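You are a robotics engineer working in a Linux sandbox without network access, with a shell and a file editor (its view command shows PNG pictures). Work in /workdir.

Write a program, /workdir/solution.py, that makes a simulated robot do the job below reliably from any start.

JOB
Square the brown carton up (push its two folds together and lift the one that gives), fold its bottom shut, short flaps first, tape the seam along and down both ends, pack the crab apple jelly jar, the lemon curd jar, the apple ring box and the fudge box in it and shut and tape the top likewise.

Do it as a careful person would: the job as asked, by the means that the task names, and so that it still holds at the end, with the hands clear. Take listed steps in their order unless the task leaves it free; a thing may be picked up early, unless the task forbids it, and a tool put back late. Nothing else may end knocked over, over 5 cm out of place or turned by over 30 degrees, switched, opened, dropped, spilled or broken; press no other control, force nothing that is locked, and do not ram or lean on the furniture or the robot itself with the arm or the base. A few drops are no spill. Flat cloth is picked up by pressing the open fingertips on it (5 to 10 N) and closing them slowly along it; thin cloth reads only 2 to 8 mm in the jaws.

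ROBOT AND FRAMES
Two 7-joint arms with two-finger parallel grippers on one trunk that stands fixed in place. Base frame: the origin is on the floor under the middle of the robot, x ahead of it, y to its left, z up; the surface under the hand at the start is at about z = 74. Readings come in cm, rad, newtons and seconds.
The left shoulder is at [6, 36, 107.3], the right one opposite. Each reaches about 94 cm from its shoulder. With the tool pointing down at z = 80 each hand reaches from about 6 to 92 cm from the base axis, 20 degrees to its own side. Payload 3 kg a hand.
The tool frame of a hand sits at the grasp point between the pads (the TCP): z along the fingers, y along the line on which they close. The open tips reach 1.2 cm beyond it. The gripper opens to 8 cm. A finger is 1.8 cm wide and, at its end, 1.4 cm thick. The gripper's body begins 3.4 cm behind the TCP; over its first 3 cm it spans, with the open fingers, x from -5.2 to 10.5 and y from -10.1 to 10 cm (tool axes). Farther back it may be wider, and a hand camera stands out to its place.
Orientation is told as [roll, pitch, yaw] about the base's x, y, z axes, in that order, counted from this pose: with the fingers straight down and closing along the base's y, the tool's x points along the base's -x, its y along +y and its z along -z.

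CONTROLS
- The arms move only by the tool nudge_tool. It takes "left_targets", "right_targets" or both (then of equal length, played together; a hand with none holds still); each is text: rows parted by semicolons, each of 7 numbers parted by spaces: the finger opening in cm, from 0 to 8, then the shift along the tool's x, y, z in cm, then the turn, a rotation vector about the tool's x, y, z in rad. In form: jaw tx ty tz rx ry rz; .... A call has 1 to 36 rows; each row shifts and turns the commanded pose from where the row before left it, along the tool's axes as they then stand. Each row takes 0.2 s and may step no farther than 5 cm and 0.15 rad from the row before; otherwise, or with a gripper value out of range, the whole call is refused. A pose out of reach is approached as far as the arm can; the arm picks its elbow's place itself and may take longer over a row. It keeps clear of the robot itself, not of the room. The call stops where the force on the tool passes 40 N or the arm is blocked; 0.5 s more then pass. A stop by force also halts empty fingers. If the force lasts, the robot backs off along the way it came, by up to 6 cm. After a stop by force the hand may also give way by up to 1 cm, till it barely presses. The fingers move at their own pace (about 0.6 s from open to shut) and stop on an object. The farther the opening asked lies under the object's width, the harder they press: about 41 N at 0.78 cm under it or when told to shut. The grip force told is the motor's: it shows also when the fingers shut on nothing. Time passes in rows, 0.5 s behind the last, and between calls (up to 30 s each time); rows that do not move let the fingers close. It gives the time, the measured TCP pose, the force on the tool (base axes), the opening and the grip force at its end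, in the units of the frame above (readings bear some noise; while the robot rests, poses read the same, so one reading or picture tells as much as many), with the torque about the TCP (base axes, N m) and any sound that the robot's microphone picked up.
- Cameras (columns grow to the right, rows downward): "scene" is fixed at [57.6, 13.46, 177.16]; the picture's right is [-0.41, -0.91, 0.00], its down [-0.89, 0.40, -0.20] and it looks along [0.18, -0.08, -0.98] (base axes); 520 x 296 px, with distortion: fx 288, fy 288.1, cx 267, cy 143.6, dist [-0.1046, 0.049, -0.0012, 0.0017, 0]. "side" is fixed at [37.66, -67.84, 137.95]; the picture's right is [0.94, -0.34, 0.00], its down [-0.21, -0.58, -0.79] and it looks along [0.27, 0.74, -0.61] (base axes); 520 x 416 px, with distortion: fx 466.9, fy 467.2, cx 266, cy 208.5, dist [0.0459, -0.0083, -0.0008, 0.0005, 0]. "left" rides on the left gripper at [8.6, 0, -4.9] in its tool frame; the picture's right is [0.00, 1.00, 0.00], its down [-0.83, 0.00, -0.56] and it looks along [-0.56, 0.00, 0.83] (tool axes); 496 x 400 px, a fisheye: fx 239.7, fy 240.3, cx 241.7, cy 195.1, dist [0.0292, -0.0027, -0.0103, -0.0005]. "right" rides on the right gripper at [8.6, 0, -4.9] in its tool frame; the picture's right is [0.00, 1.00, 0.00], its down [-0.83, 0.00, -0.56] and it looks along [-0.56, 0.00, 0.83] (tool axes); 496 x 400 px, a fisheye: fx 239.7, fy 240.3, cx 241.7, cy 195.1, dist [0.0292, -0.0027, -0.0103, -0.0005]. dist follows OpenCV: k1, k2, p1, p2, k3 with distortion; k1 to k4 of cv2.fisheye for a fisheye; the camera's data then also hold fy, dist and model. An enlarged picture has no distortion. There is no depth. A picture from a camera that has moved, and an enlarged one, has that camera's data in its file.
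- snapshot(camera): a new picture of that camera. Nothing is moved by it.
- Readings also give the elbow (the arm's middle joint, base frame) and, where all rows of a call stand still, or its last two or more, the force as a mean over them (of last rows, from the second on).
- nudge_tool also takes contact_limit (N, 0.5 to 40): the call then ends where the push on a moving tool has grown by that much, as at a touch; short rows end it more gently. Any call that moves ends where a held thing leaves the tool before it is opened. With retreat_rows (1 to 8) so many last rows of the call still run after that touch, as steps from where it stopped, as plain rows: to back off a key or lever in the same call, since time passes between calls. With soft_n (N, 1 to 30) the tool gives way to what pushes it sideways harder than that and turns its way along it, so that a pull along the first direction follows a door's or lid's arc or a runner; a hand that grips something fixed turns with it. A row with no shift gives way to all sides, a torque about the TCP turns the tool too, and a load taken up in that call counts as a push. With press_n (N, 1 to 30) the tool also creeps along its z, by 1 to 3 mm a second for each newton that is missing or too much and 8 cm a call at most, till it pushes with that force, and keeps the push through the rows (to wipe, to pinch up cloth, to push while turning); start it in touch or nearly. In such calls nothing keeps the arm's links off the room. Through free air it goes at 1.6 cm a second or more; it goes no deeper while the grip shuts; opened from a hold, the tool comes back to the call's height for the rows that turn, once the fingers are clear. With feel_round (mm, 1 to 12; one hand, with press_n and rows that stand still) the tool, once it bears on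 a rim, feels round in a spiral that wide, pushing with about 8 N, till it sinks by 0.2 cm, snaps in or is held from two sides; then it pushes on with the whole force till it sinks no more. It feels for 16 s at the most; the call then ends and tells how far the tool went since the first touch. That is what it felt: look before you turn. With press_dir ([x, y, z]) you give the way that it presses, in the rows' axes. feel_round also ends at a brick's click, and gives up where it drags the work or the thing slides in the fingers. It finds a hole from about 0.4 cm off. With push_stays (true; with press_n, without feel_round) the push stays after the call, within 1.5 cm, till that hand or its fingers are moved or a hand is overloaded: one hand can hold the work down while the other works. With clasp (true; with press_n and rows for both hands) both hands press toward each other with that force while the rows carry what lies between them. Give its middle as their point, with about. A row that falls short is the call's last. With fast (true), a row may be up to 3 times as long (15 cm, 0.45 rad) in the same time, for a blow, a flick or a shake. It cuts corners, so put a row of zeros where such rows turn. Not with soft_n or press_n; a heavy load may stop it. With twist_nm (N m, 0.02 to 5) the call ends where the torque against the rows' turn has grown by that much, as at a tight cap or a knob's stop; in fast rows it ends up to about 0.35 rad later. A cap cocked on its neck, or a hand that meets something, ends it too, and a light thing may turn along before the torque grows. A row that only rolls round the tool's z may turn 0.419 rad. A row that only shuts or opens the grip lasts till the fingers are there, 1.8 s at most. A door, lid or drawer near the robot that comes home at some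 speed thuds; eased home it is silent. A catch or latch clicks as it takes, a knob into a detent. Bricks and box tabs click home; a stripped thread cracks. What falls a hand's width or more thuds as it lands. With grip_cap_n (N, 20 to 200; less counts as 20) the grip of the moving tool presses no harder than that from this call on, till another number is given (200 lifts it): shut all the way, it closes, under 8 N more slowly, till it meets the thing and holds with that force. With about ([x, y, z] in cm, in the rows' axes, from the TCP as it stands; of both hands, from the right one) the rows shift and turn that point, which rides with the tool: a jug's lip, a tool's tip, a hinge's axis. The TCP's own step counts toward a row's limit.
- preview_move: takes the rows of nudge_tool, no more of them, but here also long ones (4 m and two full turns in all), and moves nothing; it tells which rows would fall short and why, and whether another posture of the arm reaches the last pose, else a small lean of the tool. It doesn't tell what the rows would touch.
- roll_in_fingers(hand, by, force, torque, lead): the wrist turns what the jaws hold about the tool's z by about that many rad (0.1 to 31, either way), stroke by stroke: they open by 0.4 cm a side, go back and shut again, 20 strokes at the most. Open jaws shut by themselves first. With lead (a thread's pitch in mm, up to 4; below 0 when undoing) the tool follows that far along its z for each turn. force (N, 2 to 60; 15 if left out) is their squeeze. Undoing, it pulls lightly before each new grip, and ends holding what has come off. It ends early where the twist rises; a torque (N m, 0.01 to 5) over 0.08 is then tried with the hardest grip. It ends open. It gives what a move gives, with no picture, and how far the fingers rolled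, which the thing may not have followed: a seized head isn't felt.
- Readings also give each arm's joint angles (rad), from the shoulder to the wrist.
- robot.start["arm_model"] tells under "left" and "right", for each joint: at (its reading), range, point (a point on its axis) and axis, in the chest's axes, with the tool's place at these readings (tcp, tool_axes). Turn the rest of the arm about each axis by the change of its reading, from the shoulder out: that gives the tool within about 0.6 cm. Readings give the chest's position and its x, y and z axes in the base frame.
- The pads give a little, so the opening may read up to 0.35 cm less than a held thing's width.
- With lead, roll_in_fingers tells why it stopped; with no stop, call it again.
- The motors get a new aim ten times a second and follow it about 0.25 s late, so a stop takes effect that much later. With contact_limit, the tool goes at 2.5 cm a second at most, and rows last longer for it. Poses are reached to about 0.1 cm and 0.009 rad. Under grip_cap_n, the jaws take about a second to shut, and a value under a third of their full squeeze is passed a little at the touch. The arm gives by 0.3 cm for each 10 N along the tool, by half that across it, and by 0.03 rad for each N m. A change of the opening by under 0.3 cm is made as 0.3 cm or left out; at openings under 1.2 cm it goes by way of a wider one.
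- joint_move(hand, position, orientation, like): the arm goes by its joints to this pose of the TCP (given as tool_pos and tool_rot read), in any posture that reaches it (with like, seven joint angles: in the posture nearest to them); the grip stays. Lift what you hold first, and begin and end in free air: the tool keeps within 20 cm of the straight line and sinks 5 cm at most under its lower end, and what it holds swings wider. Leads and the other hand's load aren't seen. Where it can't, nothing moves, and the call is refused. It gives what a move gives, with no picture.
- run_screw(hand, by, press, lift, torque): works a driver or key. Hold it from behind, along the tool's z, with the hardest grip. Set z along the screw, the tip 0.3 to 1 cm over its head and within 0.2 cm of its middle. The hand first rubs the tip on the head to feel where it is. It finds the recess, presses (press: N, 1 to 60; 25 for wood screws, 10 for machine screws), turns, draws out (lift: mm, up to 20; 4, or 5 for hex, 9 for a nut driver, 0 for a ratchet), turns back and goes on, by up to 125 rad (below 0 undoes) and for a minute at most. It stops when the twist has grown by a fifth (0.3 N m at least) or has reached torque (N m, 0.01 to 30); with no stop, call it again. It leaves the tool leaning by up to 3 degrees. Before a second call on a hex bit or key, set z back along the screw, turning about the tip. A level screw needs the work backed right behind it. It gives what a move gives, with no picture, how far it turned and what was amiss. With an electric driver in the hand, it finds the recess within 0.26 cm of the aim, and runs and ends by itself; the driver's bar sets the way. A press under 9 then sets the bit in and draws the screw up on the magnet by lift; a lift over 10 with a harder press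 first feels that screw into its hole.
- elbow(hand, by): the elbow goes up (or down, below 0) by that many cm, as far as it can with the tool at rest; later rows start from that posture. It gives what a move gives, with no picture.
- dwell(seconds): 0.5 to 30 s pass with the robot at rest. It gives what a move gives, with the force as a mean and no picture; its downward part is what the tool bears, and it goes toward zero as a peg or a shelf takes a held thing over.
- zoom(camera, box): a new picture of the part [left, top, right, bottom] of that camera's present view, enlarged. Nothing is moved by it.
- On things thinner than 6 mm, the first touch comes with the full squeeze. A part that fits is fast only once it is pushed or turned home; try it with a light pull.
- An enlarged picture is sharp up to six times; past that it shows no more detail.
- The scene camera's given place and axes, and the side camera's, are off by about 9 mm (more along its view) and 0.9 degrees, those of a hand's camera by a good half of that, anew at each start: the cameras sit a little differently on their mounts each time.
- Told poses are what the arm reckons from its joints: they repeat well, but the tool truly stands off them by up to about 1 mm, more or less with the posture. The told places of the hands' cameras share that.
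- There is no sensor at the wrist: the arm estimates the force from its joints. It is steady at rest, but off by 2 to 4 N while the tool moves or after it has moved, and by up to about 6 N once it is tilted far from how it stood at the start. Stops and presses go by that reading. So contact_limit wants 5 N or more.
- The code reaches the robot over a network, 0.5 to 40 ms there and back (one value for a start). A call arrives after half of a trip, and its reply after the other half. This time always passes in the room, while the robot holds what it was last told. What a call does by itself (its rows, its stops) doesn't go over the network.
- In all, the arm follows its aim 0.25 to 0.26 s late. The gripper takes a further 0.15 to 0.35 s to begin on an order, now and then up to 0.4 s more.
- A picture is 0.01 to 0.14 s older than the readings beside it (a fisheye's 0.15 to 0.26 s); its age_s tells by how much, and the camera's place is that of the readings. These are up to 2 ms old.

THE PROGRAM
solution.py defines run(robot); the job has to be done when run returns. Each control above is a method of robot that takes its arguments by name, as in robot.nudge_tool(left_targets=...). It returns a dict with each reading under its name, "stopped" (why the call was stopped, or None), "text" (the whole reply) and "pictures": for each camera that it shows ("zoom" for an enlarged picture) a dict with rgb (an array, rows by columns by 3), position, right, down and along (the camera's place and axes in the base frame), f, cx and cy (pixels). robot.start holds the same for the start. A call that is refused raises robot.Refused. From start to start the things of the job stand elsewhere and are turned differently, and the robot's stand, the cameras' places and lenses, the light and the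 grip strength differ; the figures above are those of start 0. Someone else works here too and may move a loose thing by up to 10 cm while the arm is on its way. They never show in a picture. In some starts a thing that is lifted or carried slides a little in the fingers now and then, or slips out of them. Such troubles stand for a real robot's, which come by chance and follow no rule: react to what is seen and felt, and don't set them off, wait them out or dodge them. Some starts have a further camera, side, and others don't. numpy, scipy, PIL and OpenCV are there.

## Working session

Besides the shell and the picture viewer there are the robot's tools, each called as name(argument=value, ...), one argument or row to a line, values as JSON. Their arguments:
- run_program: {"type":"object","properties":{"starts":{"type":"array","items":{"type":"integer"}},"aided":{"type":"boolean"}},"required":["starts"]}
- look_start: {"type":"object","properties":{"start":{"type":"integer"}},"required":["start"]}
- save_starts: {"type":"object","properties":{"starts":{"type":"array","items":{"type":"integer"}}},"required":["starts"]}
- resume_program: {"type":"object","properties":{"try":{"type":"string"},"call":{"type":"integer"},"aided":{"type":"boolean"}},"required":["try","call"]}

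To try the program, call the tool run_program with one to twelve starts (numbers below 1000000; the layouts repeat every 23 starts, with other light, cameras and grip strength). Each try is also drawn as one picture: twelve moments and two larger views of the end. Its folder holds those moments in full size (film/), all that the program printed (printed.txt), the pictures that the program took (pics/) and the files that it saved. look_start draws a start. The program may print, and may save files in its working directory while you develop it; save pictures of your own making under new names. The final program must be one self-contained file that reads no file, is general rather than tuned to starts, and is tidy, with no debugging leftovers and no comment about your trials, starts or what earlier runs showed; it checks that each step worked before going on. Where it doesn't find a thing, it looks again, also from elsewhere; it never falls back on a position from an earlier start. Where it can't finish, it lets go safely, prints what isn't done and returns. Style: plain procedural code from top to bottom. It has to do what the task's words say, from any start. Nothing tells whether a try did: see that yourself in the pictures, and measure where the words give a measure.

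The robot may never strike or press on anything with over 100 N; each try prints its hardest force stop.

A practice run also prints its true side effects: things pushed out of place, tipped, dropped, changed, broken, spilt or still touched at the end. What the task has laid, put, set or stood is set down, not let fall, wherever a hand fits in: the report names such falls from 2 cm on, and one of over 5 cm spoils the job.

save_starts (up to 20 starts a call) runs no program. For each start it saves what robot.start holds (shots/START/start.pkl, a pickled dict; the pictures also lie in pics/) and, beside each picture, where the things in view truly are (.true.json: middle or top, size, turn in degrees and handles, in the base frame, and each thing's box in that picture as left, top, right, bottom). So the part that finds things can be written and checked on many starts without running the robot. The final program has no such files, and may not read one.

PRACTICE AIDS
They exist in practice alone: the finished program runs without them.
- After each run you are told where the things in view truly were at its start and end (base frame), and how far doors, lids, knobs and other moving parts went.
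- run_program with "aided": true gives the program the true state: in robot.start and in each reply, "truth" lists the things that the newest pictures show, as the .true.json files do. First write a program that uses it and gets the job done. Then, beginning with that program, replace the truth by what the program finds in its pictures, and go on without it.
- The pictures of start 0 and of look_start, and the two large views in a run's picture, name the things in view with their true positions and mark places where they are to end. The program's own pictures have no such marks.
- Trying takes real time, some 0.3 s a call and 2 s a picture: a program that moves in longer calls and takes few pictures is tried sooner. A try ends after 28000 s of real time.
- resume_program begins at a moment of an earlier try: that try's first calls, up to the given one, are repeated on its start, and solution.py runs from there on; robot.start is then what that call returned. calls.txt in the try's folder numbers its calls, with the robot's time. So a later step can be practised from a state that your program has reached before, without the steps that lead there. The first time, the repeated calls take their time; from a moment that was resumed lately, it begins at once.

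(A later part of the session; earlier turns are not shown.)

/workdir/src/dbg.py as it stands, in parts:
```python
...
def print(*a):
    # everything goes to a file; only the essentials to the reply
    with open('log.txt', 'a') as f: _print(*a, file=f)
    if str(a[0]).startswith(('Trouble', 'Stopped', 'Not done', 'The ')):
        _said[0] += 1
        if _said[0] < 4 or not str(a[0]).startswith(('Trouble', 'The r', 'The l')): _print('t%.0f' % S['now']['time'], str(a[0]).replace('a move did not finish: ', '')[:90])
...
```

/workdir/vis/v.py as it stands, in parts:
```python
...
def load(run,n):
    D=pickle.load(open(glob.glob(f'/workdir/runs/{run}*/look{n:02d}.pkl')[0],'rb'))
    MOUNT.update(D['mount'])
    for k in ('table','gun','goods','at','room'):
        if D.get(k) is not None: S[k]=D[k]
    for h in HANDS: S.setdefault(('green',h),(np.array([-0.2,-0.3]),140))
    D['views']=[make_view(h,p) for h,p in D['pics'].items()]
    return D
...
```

```bash
cd /workdir; awk '/t6[5-9][0-9]|t7[0-9][0-9]/{p=1} p' runs/092_start212/log.txt | grep -v -E "^  at |^packed|^picked|^shut on" | cut -c1-210 | head -110
```

```text
look 30 t650 crab apple jelly jar [59.9, 41.0, -0.0] err [-0.2, 0.0, 0.0]  
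  stopped t658 stopped in row 9 (left hand): the held thing left the tool; the commanded pose is now the measured one
Trouble: a move did not finish: stopped in row 9 (left hand): the held thing left the tool; the commanded pose is now the measured one
look 32 t670 upright [67.4, -0.9, 40.4, 2.2, -71.8, -73.1, -70.6, -72.4] err [0.0, -0.1, -0.2, 0.2, -0.0, 0.4, 0.7, -1.0] [0.7]  thud
look 35 t687 crab apple jelly jar [61.4, 28.3, 92.8] err [-0.1, -0.1, 0.0] tilt 90 z 2.5 size (6.2, 5.0, 5.0) 
look 38 t701 crab apple jelly jar [61.4, 28.4, -85.5] err [-0.1, 0.0, 0.0] tilt 90 z 2.5 size (6.2, 5.0, 5.0) 
look 39 t708 crab apple jelly jar [61.5, 28.3, 91.4] err [-0.0, -0.1, 0.0] tilt 90 z 2.5 
  stopped t725 stopped in row 5 (left hand): the force on the tool changed by as much as was asked; the commanded pose now lies on the row's line, as far along as the tool got
put crab apple jelly jar stopped in row 5 (left hand): the force on the tool changed by as much as was asked; the commanded pose now lies on the row's line, as far along as the tool got [0.02 0.16 4.01] t725 l 
Trouble: the crab apple jelly jar did not come down where it should
look 41 t747 upright [67.4, -0.9, 40.2, 2.3, -72.4, -73.6, -71.2, -73.0] err [-0.0, -0.1, -0.3, 0.5, -0.6, -0.0, 0.2, -1.8] [0.69] 
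look 44 t762 crab apple jelly jar [61.6, 28.5, -88.1] err [-0.1, -0.0, 0.0] tilt 90 z 2.5 size (6.2, 5.0, 5.0) 
look 45 t770 crab apple jelly jar [61.6, 28.5, 91.9] err [-0.1, -0.0, 0.0] tilt 90 z 2.5 
  stopped t786 stopped in row 5 (left hand): the force on the tool changed by as much as was asked; the commanded pose now lies on the row's line, as far along as the tool got
put crab apple jelly jar stopped in row 5 (left hand): the force on the tool changed by as much as was asked; the commanded pose now lies on the row's line, as far along as the tool got [-0.09  0.09  3.94] t786
Trouble: the crab apple jelly jar did not come down where it should
look 47 t808 upright [67.3, -0.8, 40.0, 2.4, -72.5, -73.5, -71.5, -72.9] err [0.0, -0.0, 0.3, -0.2, -0.7, 0.1, -0.1, -1.7] [0.69] 
look 50 t824 crab apple jelly jar [61.6, 28.7, -87.5] err [-0.1, 0.1, 0.0] tilt 90 z 2.5 size (6.2, 5.0, 5.0) 
look 51 t831 crab apple jelly jar [60.0, 22.7, 68.2] err [-0.1, -0.2, 0.0] tilt 90 z 2.5 
look 52 t838 crab apple jelly jar [59.8, 23.0, 68.4] err [-0.3, 0.1, 0.0] tilt 90 z 2.5 
put crab apple jelly jar None [-0.02 -0.05  2.17] t856 l F[-2, 1, 2] d[-0.02, -0.05, 0.07] g4.91 r F[0, 0, -2] d[-0.05, -0.01, -0.01] g8.00 
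look 54 t865 upright [67.3, -1.5, 37.8, 2.5, -72.0, -72.8, -71.7, -73.7] err [0.0, -0.1, 0.1, -0.1, -0.6, 0.5, -0.3, -2.6] [0.71] 
look 55 t874 lemon curd jar [60.0, -53.1, -0.0] err [0.0, -0.1, 0.0]  
put lemon curd jar None [0.01 0.03 0.2 ] t893 l F[0, 2, -2] d[0.08, 0.04, 0.07] g6.01 r F[1, 2, 0] d[0.01, 0.03, 0.1] g4.91 
look 57 t903 upright [67.2, -1.5, 37.7, 2.6, -72.4, -73.6, -71.0, -72.5] err [-0.1, -0.1, 0.0, 0.2, -0.5, -0.3, 0.4, -1.4] [0.7] 
look 58 t913 apple ring box [72.0, 46.0, -0.1] err [-0.1, 0.0, -0.1]  
put apple ring box None [ 0.06 -0.01  0.3 ] t931 l F[0, 1, 3] d[0.06, -0.01, 0.2] g3.94 r F[0, 0, -2] d[-0.01, 0.02, 0.0] g6.01 
look 60 t940 upright [67.2, -1.6, 37.6, 2.7, -72.1, -72.6, -70.6, -72.8] err [-0.0, -0.1, -0.0, 0.1, -0.2, 0.7, 0.8, -1.7] [0.69] 
look 61 t951 fudge box [76.0, -54.1, -0.6] err [0.0, -0.1, -0.6]  
put fudge box None [0.09 0.06 1.46] t968 l F[-1, 1, 0] d[-0.04, -0.01, 0.0] g5.03 r F[-1, -1, 2] d[0.09, 0.06, 0.16] g4.29 
look 63 t978 upright [67.2, -1.5, 37.6, 2.7, -72.2, -73.5, -70.9, -72.2] err [-0.1, -0.1, -0.1, 0.4, -0.3, -0.2, 0.5, -1.1] [0.7] 
look 64 t1005 upright [67.3, -1.4, 37.4, 1.7, -10.6, -12.0, -11.4, -8.6] err [-0.1, -0.1, 0.0, -0.5, -0.0, -1.2, 1.2, 1.8] [0.59, 0.59] 
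shorts down t1038 l F[0, 0, 4] d[-0.17, -0.02, 0.09] g8.00 r F[0, -1, 2] d[-0.09, 0.04, 0.14] g7.96 
look 65 t1047 upright [67.4, -1.5, 37.3, 1.9, 56.0, -12.1, 53.2, -8.5] err [-0.0, -0.1, 0.0, -0.3, 2.8, -1.2, -0.4, 2.0] [0.63, 0.63] 
held t1060 l F[-2, 1, 1] d[-0.05, -0.06, 0.11] g8.00 r F[-1, -4, 2] d[-0.03, -0.1, 0.14] g7.88 
left long t1074 l F[1, -3, 8] d[-0.03, -0.2, 0.35] g3.98 r F[0, -1, -1] d[-0.04, 0.02, 0.06] g8.00 
right long t1098 l F[1, -3, 8] d[-0.05, -0.19, 0.34] g3.98 r F[-1, 2, 6] d[-0.13, 0.22, 0.37] g3.98 
look 66 t1104 upright [68.1, -0.9, 39.3, 2.1, 89.5, 38.1, 88.9, 39.1] err [-0.0, -0.1, 0.4, -0.5, 1.1, -0.1, 0.5, -0.1] [0.61, 0.61] 
look 67 t1122 gun [71.3, 27.1, 17.5] err [-0.1, -0.1, 0.5]  
holder t1137 l F[-1, 2, -1] d[-0.1, -0.06, 0.0] g2.18 r F[0, 0, 8] d[0.06, 0.01, 0.28] g4.41 
hub [0.25  0.125 0.   ] first [0.13  0.185 0.   ]
touch [17.92756046 -3.35       -0.35      ] t1150 l F[1, -1, 6] d[-0.07, 0.04, 0.37] g2.18 r F[0, 0, 4] d[-0.02, -0.02, -0.13] g4.45  rip
tack t1153 l F[-1, -1, 6] d[-0.11, -0.03, 0.26] g2.18 r F[0, 0, 5] d[-0.03, -0.03, -0.13] g4.45  rip, rip
let go t1157 l F[-2, -2, -4] d[-0.04, -0.05, 0.02] g2.18 r F[0, 0, 0] d[-0.05, -0.03, -0.35] g4.49  snap
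tacked [np.int64(87), np.int64(87)]
steady -26 64 t1164 l F[0, -1, -3] d[-0.1, -0.05, 0.07] g2.18 r F[-3, -3, 10] d[0.04, -0.05, 0.41] g7.96 
hub [0.13  0.065 0.   ] first [0.13  0.185 0.   ]
Trouble: a move did not finish: left hand out of reach, approached as far as the arm can: row 3 (row 3: joint 6, 7 at its end (1 is at the shoulder); short by 0.6 cm and 0.017 rad)
The left hand is not clear: a move did not finish: left hand out of reach, approached as far as the arm can: row 3 (row 3: joint 6, 7 at its end (1 is at the shoulder); short by 0.9 cm and 0.017 rad)
Trouble: a move did not finish: left hand out of reach, approached as far as the arm can: row 2 (row 2: joint 6, 7 at its end (1 is at the shoulder); short by 1.8 cm and 0.017 rad)
The left hand is not clear: a move did not finish: left hand out of reach, approached as far as the arm can: row 3 (row 3: joint 6, 7 at its end (1 is at the shoulder); short by 1.6 cm and 0.017 rad)
Trouble: a move did not finish: left hand out of reach, approached as far as the arm can: row 2 (row 2: joint 6, 7 at its end (1 is at the shoulder); short by 1.9 cm and 0.017 rad)
The left hand is not clear: a move did not finish: left hand out of reach, approached as far as the arm can: row 3 (row 3: joint 6, 7 at its end (1 is at the shoulder); short by 1.6 cm and 0.017 rad)
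Trouble: a move did not finish: left hand out of reach, approached as far as the arm can: row 2 (row 2: joint 6, 7 at its end (1 is at the shoulder); short by 0.8 cm and 0.07 rad)
The left hand is not clear: a move did not finish: left hand out of reach, approached as far as the arm can: row 3 (row 3: joint 6, 7 at its end (1 is at the shoulder); short by 1.6 cm and 0.017 rad)
Trouble: a move did not finish: left hand out of reach, approached as far as the arm can: row 3 (row 3: joint 6, 7 at its end (1 is at the shoulder); short by 1.6 cm and 0.14 rad)
The left hand is not clear: a move did not finish: left hand out of reach, approached as far as the arm can: row 3 (row 3: joint 6, 7 at its end (1 is at the shoulder); short by 1.6 cm and 0.017 rad)
Trouble: a move did not finish: left hand out of reach, approached as far as the arm can: row 2 (row 2: joint 6, 7 at its end (1 is at the shoulder); short by 0.7 cm and 0.052 rad)
The left hand is not clear: a move did not finish: left hand out of reach, approached as far as the arm can: row 3 (row 3: joint 6, 7 at its end (1 is at the shoulder); short by 1.7 cm and 0.017 rad)
Trouble: a move did not finish: left hand out of reach, approached as far as the arm can: row 2 (row 2: joint 6, 7 at its end (1 is at the shoulder); short by 0.7 cm and 0.052 rad)
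The left hand is not clear: a move did not finish: left hand out of reach, approached as far as the arm can: row 3 (row 3: joint 6, 7 at its end (1 is at the shoulder); short by 1.7 cm and 0.017 rad)
Trouble: a move did not finish: left hand out of reach, approached as far as the arm can: row 3 (row 3: joint 6, 7 at its end (1 is at the shoulder); short by 1.5 cm and 0.122 rad)
The left hand is not clear: a move did not finish: left hand out of reach, approached as far as the arm can: row 2 (row 2: joint 6, 7 at its end (1 is at the shoulder); short by 0.8 cm and 0.0 rad)
Trouble: a move did not finish: left hand out of reach, approached as far as the arm can: row 2 (row 2: joint 6, 7 at its end (1 is at the shoulder); short by 0.8 cm and 0.07 rad)
The left hand is not clear: a move did not finish: left hand out of reach, approached as far as the arm can: row 2 (row 2: joint 6, 7 at its end (1 is at the shoulder); short by 0.8 cm and 0.0 rad)
Trouble: a move did not finish: left hand out of reach, approached as far as the arm can: row 2 (row 2: joint 6, 7 at its end (1 is at the shoulder); short by 0.8 cm and 0.07 rad)
The left hand is not clear: a move did not finish: left hand out of reach, approached as far as the arm can: row 2 (row 2: joint 6, 7 at its end (1 is at the shoulder); short by 0.8 cm and 0.0 rad)
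Trouble: a move did not finish: left hand out of reach, approached as far as the arm can: row 2 (row 2: joint 6, 7 at its end (1 is at the shoulder); short by 0.9 cm and 0.07 rad)
The left hand is not clear: a move did not finish: left hand out of reach, approached as far as the arm can: row 2 (row 2: joint 6, 7 at its end (1 is at the shoulder); short by 0.8 cm and 0.0 rad)
Trouble: a move did not finish: left hand out of reach, approached as far as the arm can: row 2 (row 2: joint 5, 6, 7 at its end (1 is at the shoulder); short by 0.7 cm and 0.07 rad)
The left hand is not clear: a move did not finish: left hand out of reach, approached as far as the arm can: row 2 (row 2: joint 5, 6, 7 at its end (1 is at the shoulder); short by 0.9 cm and 0.017 rad)
Trouble: a move did not finish: left hand out of reach, approached as far as the arm can: row 2 (row 2: joint 5, 6 at its end (1 is at the shoulder); short by 0.8 cm and 0.07 rad)
The left hand is not clear: a move did not finish: left hand out of reach, approached as far as the arm can: row 2 (row 2: joint 5, 6 at its end (1 is at the shoulder); short by 0.8 cm and 0.0 rad)
Trouble: the tape gun cannot be put back
The left hand is not clear: a move did not finish: left hand out of reach, approached as far as the arm can: row 2 (row 2: joint 5, 6, 7 at its end (1 is at the shoulder); short by 0.8 cm and 0.0 rad)
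Stopped: a move did not finish: left hand out of reach, approached as far as the arm can: row 2 (row 2: joint 5, 6, 7 at its end (1 is at the shoulder); short by 1.9 cm and 0.087 rad).
The left hand is not clear: a move did not finish: left hand out of reach, approached as far as the arm can: row 2 (row 2: joint 5, 6, 7 at its end (1 is at the shoulder); short by 0.9 cm and 0.017 rad)
Trouble: a move did not finish: left hand out of reach, approached as far as the arm can: row 2 (row 2: joint 5, 6 at its end (1 is at the shoulder); short by 0.7 cm and 0.07 rad)
The left hand is not clear: a move did not finish: left hand out of reach, approached as far as the arm can: row 2 (row 2: joint 5, 6 at its end (1 is at the shoulder); short by 0.8 cm and 0.0 rad)
Trouble: a move did not finish: left hand out of reach, approached as far as the arm can: row 2 (row 2: joint 5, 6, 7 at its end (1 is at the shoulder); short by 1.8 cm and 0.087 rad)
The left hand is not clear: a move did not finish: left hand out of reach, approached as far as the arm can: row 2 (row 2: joint 5, 6, 7 at its end (1 is at the shoulder); short by 0.8 cm and 0.0 rad)
Not done: tape its top, put the tape gun back.
```

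```bash
cd /workdir; for s in 213 214 215 216 217 218 219 220 221 222 223; do echo "$s $(grep -E '^hub|^tacked|^tape' runs/092_start$s/log.txt | python3 -c "
import sys,re,numpy as np
o=[]
for l in sys.stdin:
    n=[float(x) for x in re.findall(r'-?\d+\.?\d*',l.replace('int64',''))]
    o.append('h%.2f'%abs(np.subtract(n[:3],n[3:])).max() if l[0]=='h' else 'k%d'%min(n) if l[2]=='c' else 'T%s'%n)
print(*o)")"; done
```

```text
213 h0.05 k87 h0.12 T[0.73, 0.21, 0.89] h0.01 k87 h0.06 T[0.74, 0.16, 0.64]
214 h0.18 k87 h0.12 T[0.75, 0.22, 0.9] h0.12 k87 h0.13 T[0.74, 0.27, 0.73]
215 h0.12 k87 h0.06 T[0.76, 0.22, 0.95] h0.12 k87 h0.12 T[0.77, 0.21, 0.84]
216 h0.13 k87 h0.13 T[0.7, 0.2, 0.96] h0.13 k87 h0.12 T[0.73, 0.2, 0.74]
217 h0.25 k87 h0.13 T[0.77, 0.21, 0.95] h0.25 k87 h0.25 T[0.75, 0.18, 0.77]
218 h0.12 k87 h0.12 T[0.74, 0.22, 0.9] h0.12 k87 h0.12 T[0.74, 0.18, 0.82]
219 h0.12 k87 h0.12 T[0.76, 0.21, 0.94] h0.13 k87 h0.12 T[0.76, 0.21, 0.84]
220 h0.24 k87 h0.12 T[0.75, 0.2, 0.87] h0.12 k90 h0.25 T[0.74, 0.19, 0.7]
221 h0.06 k87 h0.12 T[0.75, 0.23, 0.94] h0.12 k87 h0.12 T[0.72, 0.24, 0.69]
222 h0.13 k87 h0.13 T[0.75, 0.23, 0.93] h0.12 k87 h0.12 T[0.72, 0.21, 0.8]
223 h0.25 k87 h0.25 T[0.72, 0.2, 0.88] h0.18 k87 h0.12 T[0.74, 0.18, 0.67]
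```

```bash
cd /workdir; awk '{t=substr($1,2)+0} t>=1104 && t<=1200' runs/092_start212/joints.txt | sed 's/ r \[.*//' | cut -c1-190; python3 - <<'E'
import pickle
st=pickle.load(open('/workdir/shots/0/start.pkl','rb'))
print([j['range'] for j in st['arm_model']['left']['joints']] if 'joints' in st['arm_model']['left'] else st['arm_model']['left'])
E
grep -E "steady|upright" runs/092_start212/log.txt | sed -n '4,8p' | cut -c1-150
```

```text
t1104 wait<look<look l [-2.2, -0.99, 1.73, 1.24, 1.34, 1.85, -2.09] p[73.0, 15.8, 109.4] F[0, 0, 0] g3.98/0
t1108 travel<rest<tape l [-1.62, -1.3, 1.23, 2.13, 1.16, 1.71, -1.21] p[56.0, 30.0, 106.1] F[0, -1, 0] g3.98/0
t1112 rest<tape<seal l [-0.02, -0.12, 0.14, 2.23, 0.02, 1.02, -0.42] p[56.0, 30.0, 106.0] F[-1, 0, -2] g3.98/0
t1114 travel<rest<tape l [-0.03, -0.12, 0.14, 2.23, 0.02, 1.02, -0.42] p[56.0, 30.0, 106.0] F[0, 0, 0] g3.98/0
t1116 rest<tape<seal l [-0.03, -0.12, 0.14, 2.23, 0.02, 1.02, -0.42] p[56.0, 30.0, 106.0] F[-1, 0, 0] g3.98/0
t1121 travel<see_gun<tape l [-0.03, 0.44, 0.14, 1.88, -0.66, 0.41, -2.2] p[76.6, 28.8, 97.3] F[0, -1, -1] g6.01/0
t1122 wait<look<look l [-0.03, 0.44, 0.14, 1.88, -0.65, 0.41, -2.2] p[76.6, 28.8, 97.3] F[0, -1, -2] g6.01/0
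t1123 take_gun<tape<seal l [0.12, 0.7, -0.07, 1.82, -0.84, 0.19, -1.96] p[76.6, 28.6, 83.2] F[-2, 0, -1] g6.01/0
t1126 approach<take_gun<tape l [0.18, 0.84, -0.15, 1.75, -0.89, 0.11, -1.86] p[76.6, 28.7, 77.2] F[0, 0, 2] g6.01/0
t1128 take_gun<tape<seal l [0.18, 0.84, -0.15, 1.75, -0.9, 0.11, -1.86] p[76.5, 28.7, 77.3] F[-2, 0, 0] g2.18/22
t1129 wait<look<look l [0.18, 0.84, -0.15, 1.75, -0.89, 0.11, -1.86] p[76.5, 28.7, 77.3] F[-1, 0, 0] g2.18/22
t1132 travel<hold_down<tape l [0.18, 0.84, -0.15, 1.75, -0.89, 0.12, -1.86] p[76.5, 28.7, 77.2] F[0, 1, 0] g2.18/22
t1135 hold_down<tape<seal l [0.18, 0.84, -0.15, 1.75, -0.89, 0.12, -1.86] p[76.5, 28.7, 77.2] F[0, 1, 0] g2.18/22
t1136 hold_down<tape<seal l [0.18, 0.84, -0.15, 1.75, -0.89, 0.12, -1.86] p[76.5, 28.7, 77.2] F[-1, 1, 0] g2.18/22
t1137 hold_down<tape<seal l [0.18, 0.84, -0.15, 1.75, -0.89, 0.12, -1.86] p[76.5, 28.7, 77.2] F[-1, 1, 0] g2.18/22
t1138 tape<seal l [0.14, 0.77, -0.1, 1.79, -0.87, 0.15, -1.91] p[76.6, 28.7, 80.2] F[-1, 0, -6] g2.18/22
t1145 travel<tape<seal l [-0.41, 0.57, 1.0, 1.83, 1.08, 0.25, -1.37] p[72.4, 3.1, 107.4] F[-1, 0, -2] g2.18/22
t1146 wait<look<look l [-0.41, 0.57, 1.0, 1.83, 1.08, 0.25, -1.37] p[72.4, 3.2, 107.4] F[0, 0, -2] g2.18/22
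t1147 touch_down<tack<tape l [-0.41, 0.64, 1.02, 1.83, 1.11, 0.2, -1.45] p[72.5, 3.1, 104.4] F[-1, -2, -2] g2.18/22
t1148 bear_down<touch_down<tack l [-0.42, 0.66, 1.02, 1.83, 1.12, 0.19, -1.48] p[72.4, 3.1, 103.6] F[-1, -1, -3] g2.18/22
t1148 bear_down<touch_down<tack l [-0.42, 0.67, 1.02, 1.83, 1.12, 0.19, -1.48] p[72.4, 3.1, 103.4] F[0, -1, -2] g2.18/21
t1149 bear_down<touch_down<tack l [-0.42, 0.67, 1.03, 1.83, 1.12, 0.19, -1.49] p[72.4, 3.1, 103.3] F[0, 0, 0] g2.18/22
t1150 bear_down<touch_down<tack l [-0.42, 0.67, 1.03, 1.83, 1.12, 0.19, -1.49] p[72.4, 3.2, 103.3] F[0, -1, 6] g2.18/22
t1153 tack<tape<seal l [-0.39, 0.8, 0.83, 1.57, 0.96, 0.54, -1.18] p[79.8, 9.1, 101.6] F[0, 0, 6] g2.18/22
t1155 tack<tape<seal l [-0.38, 0.61, 0.81, 1.52, 0.88, 0.65, -0.94] p[79.8, 9.0, 114.4] F[-1, -1, -3] g2.18/22
t1157 tack<tape<seal l [-0.38, 0.61, 0.81, 1.52, 0.88, 0.65, -0.94] p[79.8, 9.0, 114.4] F[-1, -1, -3] g2.18/23
t1158 wait<look<look l [-0.38, 0.61, 0.81, 1.52, 0.88, 0.65, -0.94] p[79.8, 9.0, 114.4] F[-1, -1, -3] g2.18/22
t1162 travel<lay_strip<tape l [-0.38, 0.61, 0.81, 1.52, 0.88, 0.65, -0.94] p[79.8, 9.0, 114.4] F[0, -1, -3] g2.18/22
t1163 bear_down<lay_strip<tape l [-0.38, 0.61, 0.81, 1.52, 0.88, 0.65, -0.94] p[79.8, 9.0, 114.4] F[0, -1, -3] g2.18/22
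t1164 bear_down<lay_strip<tape l [-0.38, 0.61, 0.81, 1.52, 0.88, 0.65, -0.94] p[79.8, 9.0, 114.4] F[0, -1, -3] g2.18/23
t1170 lay_strip<tape<seal l [-0.16, 0.8, 1.12, 2.09, -2.52, 0.76, 1.56] p[49.0, -16.1, 93.5] F[-1, -1, -4] g2.18/23
t1171 wait<look<look l [-0.16, 0.8, 1.12, 2.09, -2.53, 0.76, 1.56] p[49.0, -16.1, 93.6] F[0, 0, -5] g2.18/22
t1173 lay_strip<tape<seal l [-0.21, 0.8, 1.12, 2.08, -2.54, 0.71, 1.56] p[50.6, -14.8, 94.1] F[-3, -5, -3] g2.22/22
t1174 roll<lay_strip<tape l [-0.22, 0.78, 1.13, 2.08, -2.53, 0.7, 1.56] p[50.6, -14.8, 94.6] F[-3, -4, -4] g2.22/22
t1175 roll<lay_strip<tape l [-0.21, 0.78, 1.13, 2.08, -2.53, 0.7, 1.56] p[50.5, -14.8, 94.6] F[-4, -4, -3] g2.22/22
t1176 roll<lay_strip<tape l [-0.23, 0.76, 1.14, 2.08, -2.5, 0.68, 1.55] p[50.6, -14.8, 96.0] F[-4, -2, -4] g2.22/22
t1178 roll<lay_strip<tape l [-0.23, 0.76, 1.15, 2.08, -2.5, 0.68, 1.55] p[50.6, -14.7, 96.0] F[-4, -3, -3] g2.22/22
t1179 roll<lay_strip<tape l [-0.25, 0.73, 1.17, 2.08, -2.46, 0.65, 1.53] p[50.8, -14.6, 97.4] F[-2, -3, -4] g2.26/22
t1181 roll<lay_strip<tape l [-0.25, 0.74, 1.17, 2.08, -2.47, 0.65, 1.53] p[50.8, -14.7, 97.4] F[-4, -3, -3] g2.26/22
t1189 roll<lay_strip<tape l [-0.25, 1.02, 0.76, 1.29, -2.32, -0.59, 2.07] p[69.0, 0.4, 101.1] F[-1, -3, 5] g2.26/22
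t1190 roll<lay_strip<tape l [-0.26, 1.03, 0.76, 1.28, -2.31, -0.59, 2.06] p[69.5, 0.8, 101.0] F[-1, -2, 4] g2.26/22
t1191 back_off<seal l [-0.27, 0.97, 0.77, 1.32, -2.3, -0.57, 2.06] p[69.2, 0.7, 102.9] F[0, 0, -4] g2.18/22
t1192 back_off<seal l [-0.27, 0.97, 0.77, 1.32, -2.3, -0.57, 2.06] p[69.2, 0.7, 102.9] F[0, 0, -4] g2.18/22
t1195 back_off<seal l [-0.27, 0.97, 0.77, 1.32, -2.29, -0.57, 2.06] p[69.3, 0.7, 102.9] F[0, -1, -2] g2.18/22
t1196 lay_gun_back<return_gun<seal l [-0.27, 0.94, 0.76, 1.33, -2.28, -0.58, 2.07] p[69.1, 0.7, 104.5] F[0, 0, -2] g2.18/22
t1197 back_off<return_gun<seal l [-0.27, 0.91, 0.76, 1.34, -2.26, -0.58, 2.09] p[69.0, 0.7, 105.9] F[0, -1, -1] g2.18/22
t1197 back_off<return_gun<seal l [-0.27, 0.91, 0.76, 1.34, -2.26, -0.58, 2.09] p[69.0, 0.7, 106.0] F[-1, -2, -2] g2.18/22
t1199 back_off<return_gun<seal l [-0.27, 0.91, 0.76, 1.34, -2.26, -0.58, 2.09] p[69.0, 0.7, 105.9] F[-1, -1, -2] g2.18/22
{'at': [0.13544, -0.20211, 0.10123, 2.37504, 0.02443, 0.96761, 0.22026], 'range': [[-2.86234, 2.86234], [-1.72788, 1.72788], [-2.86234, 2.86234], [0.10472, 3.03687], [-2.86234, 2.86234], [-0.57596, 3.12414], [-3.64774, 2.07694]], 'point': [[6.0, 36.0, 0.0], [6.0, 36.0, 0.0], [-0.28, 36.86, 30.96], [7.57, 34.94, 32.6], [42.95, 26.8, 17.62], [42.95, 26.8, 17.62], [51.54, 24.87, 6.92]], 'axis': [[0.0, 0.0, -1.0], [0.135, 0.9908, 0.0], [0.1989, -0.0271, -0.9797], [0.2325, 0.9724, 0.0203], [-0.8037, 0.1803, 0.5671], [0.219, 0.9757, 0.0002], [-0.0002, -0.0001, 1.0]], 'slides': [False, False, False, False, False, False, False], 'tcp': [51.54, 24.87, -3.08], 'tool_axes': [[-1.0, 0.0006, -0.0002], [0.0006, 1.0, 0.0001], [0.0002, 0.0001, -1.0]]}
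look 18 t354 upright [67.5, -1.1, 37.6, -2.7, 79.1, 53.5, 86.3, 51.8] err [-0.0, -0.1, -0.1, 0.0, -9.6, 0.5, -2.4, -1.0] [0.61, 0.61] 
steady -26 66 t414 l F[1, 0, -4] d[0.18, 0.02, -0.16] g2.18 r F[-2, -4, 12] d[-0.04, 0.06, 0.59] g7.96 
look 25 t513 upright [67.4, -1.0, 37.6, -3.2, 89.3, 87.1, 89.9, 86.1] err [-0.0, -0.1, -0.1, -0.5, -0.4, -2.7, 0.2, -3.8] [0.57, 0.54] 
look 26 t530 upright [67.3, -11.2, 86.7, -2.6, 88.4, 86.6, 89.9, 86.9] err [-0.0, -0.1, 0.1, -0.4, -1.3, -3.2, 0.2, -3.0] [0.56, -0.03] 
look 27 t576 upright [67.4, -11.0, 88.4, 2.2, -1.5, -0.6, 1.4, 0.4] err [0.0, -0.1, 0.2, -0.2, -1.5, -1.0, 1.4, 1.6] [0.55, 0.5] 
```

```bash
cd /workdir; cat vis/jt.py; sed -n 1,60p vis/dry.py
```

```text
# per step: which elbow branches were used, smallest |q6|, smallest limit margin
import re,sys,glob,collections,numpy as np
R=np.array([[-2.86,2.86],[-1.73,1.73],[-2.86,2.86],[0.1,3.04],[-2.86,2.86],[-0.58,3.12],[-3.65,2.08]])
T=collections.OrderedDict()
for f in sorted(sum((glob.glob('/workdir/runs/%s*/joints.txt'%a) for a in sys.argv[1:]),[])):
    stage='b'; seen=collections.defaultdict(dict)
    for l in open(f):
        w=l.split(' ',2); names=w[1].split('<')
        if 'splay' in names: stage='t'
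        names=[n for n in names if n not in('travel','approach','wait','look','roll','press','feel')]
        if not names or names[0] in('back_off','setup','rest'): continue
        Q=[np.array(eval(x)) for x in re.findall(r' ?[lr] (\[[^\]]*\])',w[2])]
        for h,q in zip('lr',Q):
            seen[stage+' '+names[0],h].setdefault('q',[]).append(q)
    for k,v in seen.items():
        q=np.array(v['q']); m=np.minimum(q-R[:,0],R[:,1]-q); i=abs(q[:,1]).argmax()
        T.setdefault(k[0],{}).setdefault(k[1],[]).append(('+' if q[i,1]>0 else '-',abs(q[:,5]).min(),m.min(),m.min(axis=0).argmin()+1))
for k,v in T.items():
    print('%-16s'%k,*['%s %s q6>%.2f lim %.2f(j%d) |'%(h,''.join(x[0] for x in v[h]),min(x[1] for x in v[h]),*min(x[2:] for x in v[h])) for h in 'lr'])
"""dry run of the steps with a kinematic stand-in for the robot"""
exec(open("/workdir/vis/v.py").read())
import inspect
exec(open('/workdir/work/kin.py').read().replace('from lib import *',''),globals())
def seg(a,b,c,d):
    t=np.linspace(0,1,15)[:,None]
    return np.linalg.norm((a+(b-a)*t)[:,None]-(c+(d-c)*t)[None],axis=2).min()
HS=np.array([[0.5,8,-5.6,3.5],[0.5,-8,-5.6,3.5],[2.3,0,-6.5,8.06],[7.96,0,-7,4.9],[3.17,1.97,-17.2,8.5]])
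FS=np.array([[-10.7,2.1,2.3,8.67],[-0.6,5.5,0.1,7.5],[-22,0,2,7.5],[0,0,0,6]])
def arm_gap(Ka,Kb,a):
    c=Ka[0]+(HS[:,:3]*[1,1 if a=='left' else -1,1])@Ka[1].T
    u,sd=unit(Kb[2][4]-Kb[2][3]),Kb[3][5]
    sd=unit(sd-u*(sd@u)); w=np.cross(u,sd); sd=sd*(1 if a=='left' else -1)
    d=np.vstack([Kb[2][4]+FS[:,:3]@np.array([u,sd,w]),Kb[2][6]]); r=np.r_[FS[:,3],2.9]
    D=np.linalg.norm(c[:,None]-d[None],axis=2)-HS[:,3,None]-r[None]
    return round(float(D.min()),1),a[0]+'%d-%d'%np.unravel_index(D.argmin(),D.shape)
exec(open('/workdir/work/col.py').read())
class Fake:
    def __init__(s):
        s.q={h:_M[h]['at'].copy() for h in HANDS}; s.p={h:fk(h,s.q[h])[:2] for h in HANDS}; s.jaw={h:8.0 for h in HANDS}; s.t=0; s.log={}; s.held=None
    def reply(s):
        r={'text':'','stopped':None,'time':s.t}
        for h in HANDS:
            r[h+'_tool_pos']=s.p[h][0]; r[h+'_tool_rot']=Rot.from_matrix(s.p[h][1]@DOWN).as_euler('xyz'); r[h+'_contact_force']=[0,0,0]
            r[h+'_finger_gap']=s.jaw[h] or s.held or 0; r[h+'_grip_force']=0; r[h+'_joint angles']=s.q[h]
        return r
    def dwell(s,seconds): s.t+=seconds; return s.reply()
    def nudge_tool(s,**k):
        st=[f for f in inspect.stack() if f.filename=='sol' and f.function not in('follow','go','both','travel','attempt','press','call','approach','<dictcomp>','<listcomp>')]
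        tag=(st[0].function,st[0].lineno) if st else ('?',0)
        R={h:np.array([[float(x) for x in row.split()] for row in k[h+'_targets'].split(';')]) for h in HANDS if h+'_targets' in k}
        L=s.log.setdefault(tag,dict(err=0,m=9,j='',d=(99,''),reach=0,t=0))
        for i in range(len(next(iter(R.values())))):
            for h,rw in R.items():
                p,r=s.p[h]; s.jaw[h]=rw[i,0]; s.p[h]=(p+r@rw[i,1:4],r@Rot.from_rotvec(rw[i,4:]).as_matrix())
                s.q[h],e=ik(h,*s.p[h],s.q[h],it=25); L['err']=max(L['err'],e)
                m=margin(h,s.q[h])
                if m.min()<L['m']: L['m']=m.min(); L['j']=h[0]+str(m.argmin()+1)
            K={h:fk(h,s.q[h]) for h in HANDS}
            for h in R: L['reach']=max(L['reach'],np.linalg.norm(K[h][2][4]-K[h][2][0]))
            for a,b in(HANDS,HANDS[::-1]):
                L['d']=min(L['d'],arm_gap(K[a],K[b],a))
            if np.linalg.norm(K['left'][0]-K['right'][0])<30: L['hh']=min(L.get('hh',(99,)),hands_gap(s.p['left'],s.p['right'],s.jaw['left'],s.jaw['right']))
            s.t+=0.2; L['t']+=0.2
        s.t+=0.5; return s.reply()
    def joint_move(s,hand,position,orientation,like):
        Q3[hand]=min(like[2],0.97); s.q[hand],e=ik(hand,*s.p[hand],like,it=25); s.t+=2; return s.reply()
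    def brief(s,tag=''):
        G={}
        for (f,_),L in s.log.items():
            g=G.setdefault(f,dict(err=0,m=(9,''),d=(99,''),reach=0,hh=(99,)))
            g.update(err=max(g['err'],L['err']),m=min(g['m'],(round(float(L['m']),2),L['j'])),d=min(g['d'],L['d']),reach=max(g['reach'],L['reach']),hh=min(g['hh'],L.get('hh',(99,))))
        for f,g in G.items():
            if g['err']>0.15 or g['m'][0]<0.2 or g['d'][0]<4.5 or g['reach']>70.8 or g['hh'][0]<1.5: print(tag,f,'err %.1f reach %.1f'%(g['err'],g['reach']),g['m'],g['d'],g['hh'])
        s.log={}
    def show(s,every=False):
        for tag,L in s.log.items():
            if every or L['err']>0.15 or L['m']<0.15 or L['d'][0]<3 or L['reach']>70.5 or L.get('hh',(99,))[0]<1.5:
                print('%-16s %4d err %.1f margin %.2f %s arm-arm %s reach %.1f t %.0f'%(*tag,L['err'],L['m'],L['j'],L['d'],L['reach'],L['t']),L.get('hh',''))
        s.log={}
```

```bash
cd /workdir; for d in runs/092_start*; do python3 - $d <<'E'
import sys,re
d=sys.argv[1]; L=open(d+'/joints.txt').read().split('\n')
out=[]
for i,l in enumerate(L):
    if l.split(' ')[1:2]==['lay_strip<tape<seal'] and 'bear_down' in L[i-1]:
        q=re.search(r'l (\[[^\]]*\])',l).group(1); g=re.search(r'g\S+/(\d+)',l).group(1)
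        j=i+1
        while 'lay_strip' in L[j] or 'look' in L[j]: j+=1
        qs=[eval(re.search(r'l (\[[^\]]*\])',x).group(1)) for x in L[i:j]]
        out.append('g%s %s q6min %.2f'%(g,q,min(x[5] for x in qs)))
print(d[-3:],' | '.join(out))
E
done; awk '{t=substr($1,2)+0} t>=412 && t<=470' runs/092_start212/joints.txt | sed 's/ r \[.*//' | cut -c1-150
```

```text
212 g22 [2.07, 0.79, -1.19, 1.94, 2.7, 0.16, -2.43] q6min 0.16 | g23 [-0.16, 0.8, 1.12, 2.09, -2.52, 0.76, 1.56] q6min -0.59
213 g43 [1.93, 0.58, -1.08, 1.95, 2.62, 0.17, -2.41] q6min 0.14 | g43 [1.84, 0.73, -1.0, 1.92, 2.84, 0.26, -2.53] q6min 0.26
214 g43 [0.91, 0.37, 0.04, 2.24, 0.39, -0.57, -0.55] q6min -0.57 | g44 [2.09, 1.11, -1.27, 2.03, 2.58, 0.47, -1.9] q6min 0.47
215 g44 [1.9, 0.55, -1.05, 1.94, 2.63, 0.16, -2.47] q6min 0.14 | g44 [1.83, 0.7, -0.98, 1.94, 2.84, 0.27, -2.56] q6min 0.27
216 g21 [2.08, 0.84, -1.21, 1.93, 2.7, 0.16, -2.36] q6min 0.15 | g21 [2.01, 1.04, -1.15, 1.89, 2.86, 0.24, -2.37] q6min 0.24
217 g24 [2.06, 0.82, -1.19, 1.92, 2.72, 0.16, -2.43] q6min 0.16 | g24 [1.96, 1.04, -1.12, 1.82, 2.86, 0.18, -2.37] q6min 0.18
218 g40 [1.93, 0.6, -1.08, 1.94, 2.61, 0.16, -2.39] q6min 0.13 | g40 [1.83, 0.72, -0.98, 1.93, 2.81, 0.28, -2.52] q6min 0.28
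219 g22 [2.08, 0.84, -1.2, 1.92, 2.7, 0.15, -2.38] q6min 0.15 | g22 [2.05, 1.03, -1.16, 1.93, 2.84, 0.26, -2.36] q6min 0.26
220 g32 [0.84, 0.37, 0.12, 2.24, 0.39, -0.57, -0.58] q6min -0.57 | g32 [1.82, 0.74, -0.99, 1.92, 2.85, 0.26, -2.53] q6min 0.26
221 g29 [0.9, 0.36, 0.02, 2.26, 0.3, -0.57, -0.49] q6min -0.57 | g29 [2.06, 1.11, -1.25, 1.99, 2.59, 0.44, -1.9] q6min 0.44
222 g28 [0.72, 0.37, 0.24, 2.25, 0.41, -0.57, -0.64] q6min -0.58 | g28 [1.81, 0.72, -0.98, 1.92, 2.85, 0.27, -2.56] q6min 0.27
223 g33 [1.89, 0.56, -1.04, 1.94, 2.63, 0.17, -2.46] q6min 0.14 | g32 [1.79, 0.7, -0.95, 1.92, 2.85, 0.25, -2.58] q6min 0.25
t412 travel<lay_strip<tape l [-0.18, 0.51, 0.54, 1.39, 0.96, 0.83, -0.84] p[79.8, 8.6, 121.6] F[0, 0, -4] g2.18/22
t413 bear_down<lay_strip<tape l [-0.18, 0.51, 0.54, 1.39, 0.96, 0.83, -0.84] p[79.8, 8.6, 121.6] F[1, 0, -3] g2.18/22
t414 bear_down<lay_strip<tape l [-0.18, 0.51, 0.54, 1.39, 0.96, 0.83, -0.84] p[79.8, 8.6, 121.6] F[0, 0, -3] g2.18/22
t419 lay_strip<tape<seal l [2.07, 0.79, -1.19, 1.94, 2.7, 0.16, -2.43] p[48.1, -15.7, 100.9] F[0, 0, -3] g2.18/22
t420 wait<look<look l [2.07, 0.78, -1.19, 1.94, 2.7, 0.16, -2.43] p[48.2, -15.7, 100.9] F[0, 0, -3] g2.18/21
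t422 lay_strip<tape<seal l [2.08, 0.81, -1.23, 1.97, 2.58, 0.22, -2.29] p[49.8, -14.5, 101.3] F[-4, -4, -4] g2.22/22
t423 roll<lay_strip<tape l [2.08, 0.8, -1.23, 1.97, 2.56, 0.21, -2.28] p[49.8, -14.5, 101.9] F[-3, -1, -4] g2.22/22
t424 roll<lay_strip<tape l [2.08, 0.8, -1.24, 1.97, 2.57, 0.22, -2.28] p[49.8, -14.5, 101.9] F[-5, -5, -3] g2.22/22
t425 roll<lay_strip<tape l [2.09, 0.77, -1.24, 1.96, 2.53, 0.2, -2.27] p[49.8, -14.5, 103.2] F[-5, -3, -6] g2.26/22
t427 roll<lay_strip<tape l [2.08, 0.76, -1.23, 1.96, 2.54, 0.19, -2.29] p[49.7, -14.5, 103.2] F[-4, -4, -6] g2.22/22
t428 roll<lay_strip<tape l [2.08, 0.71, -1.23, 1.96, 2.49, 0.17, -2.28] p[50.0, -14.3, 104.6] F[-2, -1, -5] g2.26/22
t430 roll<lay_strip<tape l [2.08, 0.71, -1.23, 1.96, 2.48, 0.17, -2.27] p[50.0, -14.4, 104.6] F[-4, -2, -4] g2.22/22
t438 roll<lay_strip<tape l [1.18, 0.49, -0.93, 1.85, 1.84, 1.06, -1.23] p[68.8, 0.3, 108.4] F[-1, -2, 3] g2.30/23
t446 roll<lay_strip<tape l [1.25, 0.54, -1.04, 1.78, 1.78, 0.92, -1.45] p[72.4, 3.1, 110.8] F[-3, 0, 10] g2.42/22
t453 roll<lay_strip<tape l [1.03, 0.68, -0.99, 1.62, 1.79, 1.05, -1.42] p[78.0, 7.2, 109.4] F[0, -1, -4] g2.26/22
t454 roll<lay_strip<tape l [0.98, 0.7, -0.97, 1.58, 1.8, 1.1, -1.38] p[78.8, 7.8, 109.2] F[0, 1, -5] g2.26/22
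t458 roll<lay_strip<tape l [0.33, 1.16, -0.65, 0.89, 1.98, 1.51, -0.69] p[87.9, 15.0, 101.0] F[3, 1, -1] g2.46/22
t461 roll<lay_strip<tape l [0.33, 1.15, -0.64, 0.9, 1.98, 1.51, -0.7] p[87.9, 15.0, 101.1] F[3, 1, -2] g2.46/22
t462 roll<lay_strip<tape l [0.35, 1.18, -0.68, 0.89, 2.03, 1.52, -0.7] p[88.0, 15.0, 99.9] F[2, 0, -2] g2.46/22
t464 roll<lay_strip<tape l [0.34, 1.18, -0.67, 0.9, 2.02, 1.52, -0.7] p[87.9, 15.0, 99.8] F[2, 2, -4] g2.46/22
t465 roll<lay_strip<tape l [0.34, 1.2, -0.66, 0.88, 2.02, 1.51, -0.72] p[88.0, 15.0, 98.5] F[1, 1, -1] g2.46/22
t467 roll<lay_strip<tape l [0.33, 1.2, -0.66, 0.88, 2.01, 1.51, -0.72] p[88.0, 15.1, 98.5] F[2, 2, -4] g2.42/22
t468 roll<lay_strip<tape l [0.33, 1.21, -0.65, 0.88, 2.01, 1.5, -0.73] p[88.0, 15.0, 97.4] F[2, 1, -2] g2.46/22
t470 roll<lay_strip<tape l [0.32, 1.21, -0.64, 0.88, 2.01, 1.5, -0.73] p[88.0, 15.0, 97.3] F[1, 2, -4] g2.46/22
```

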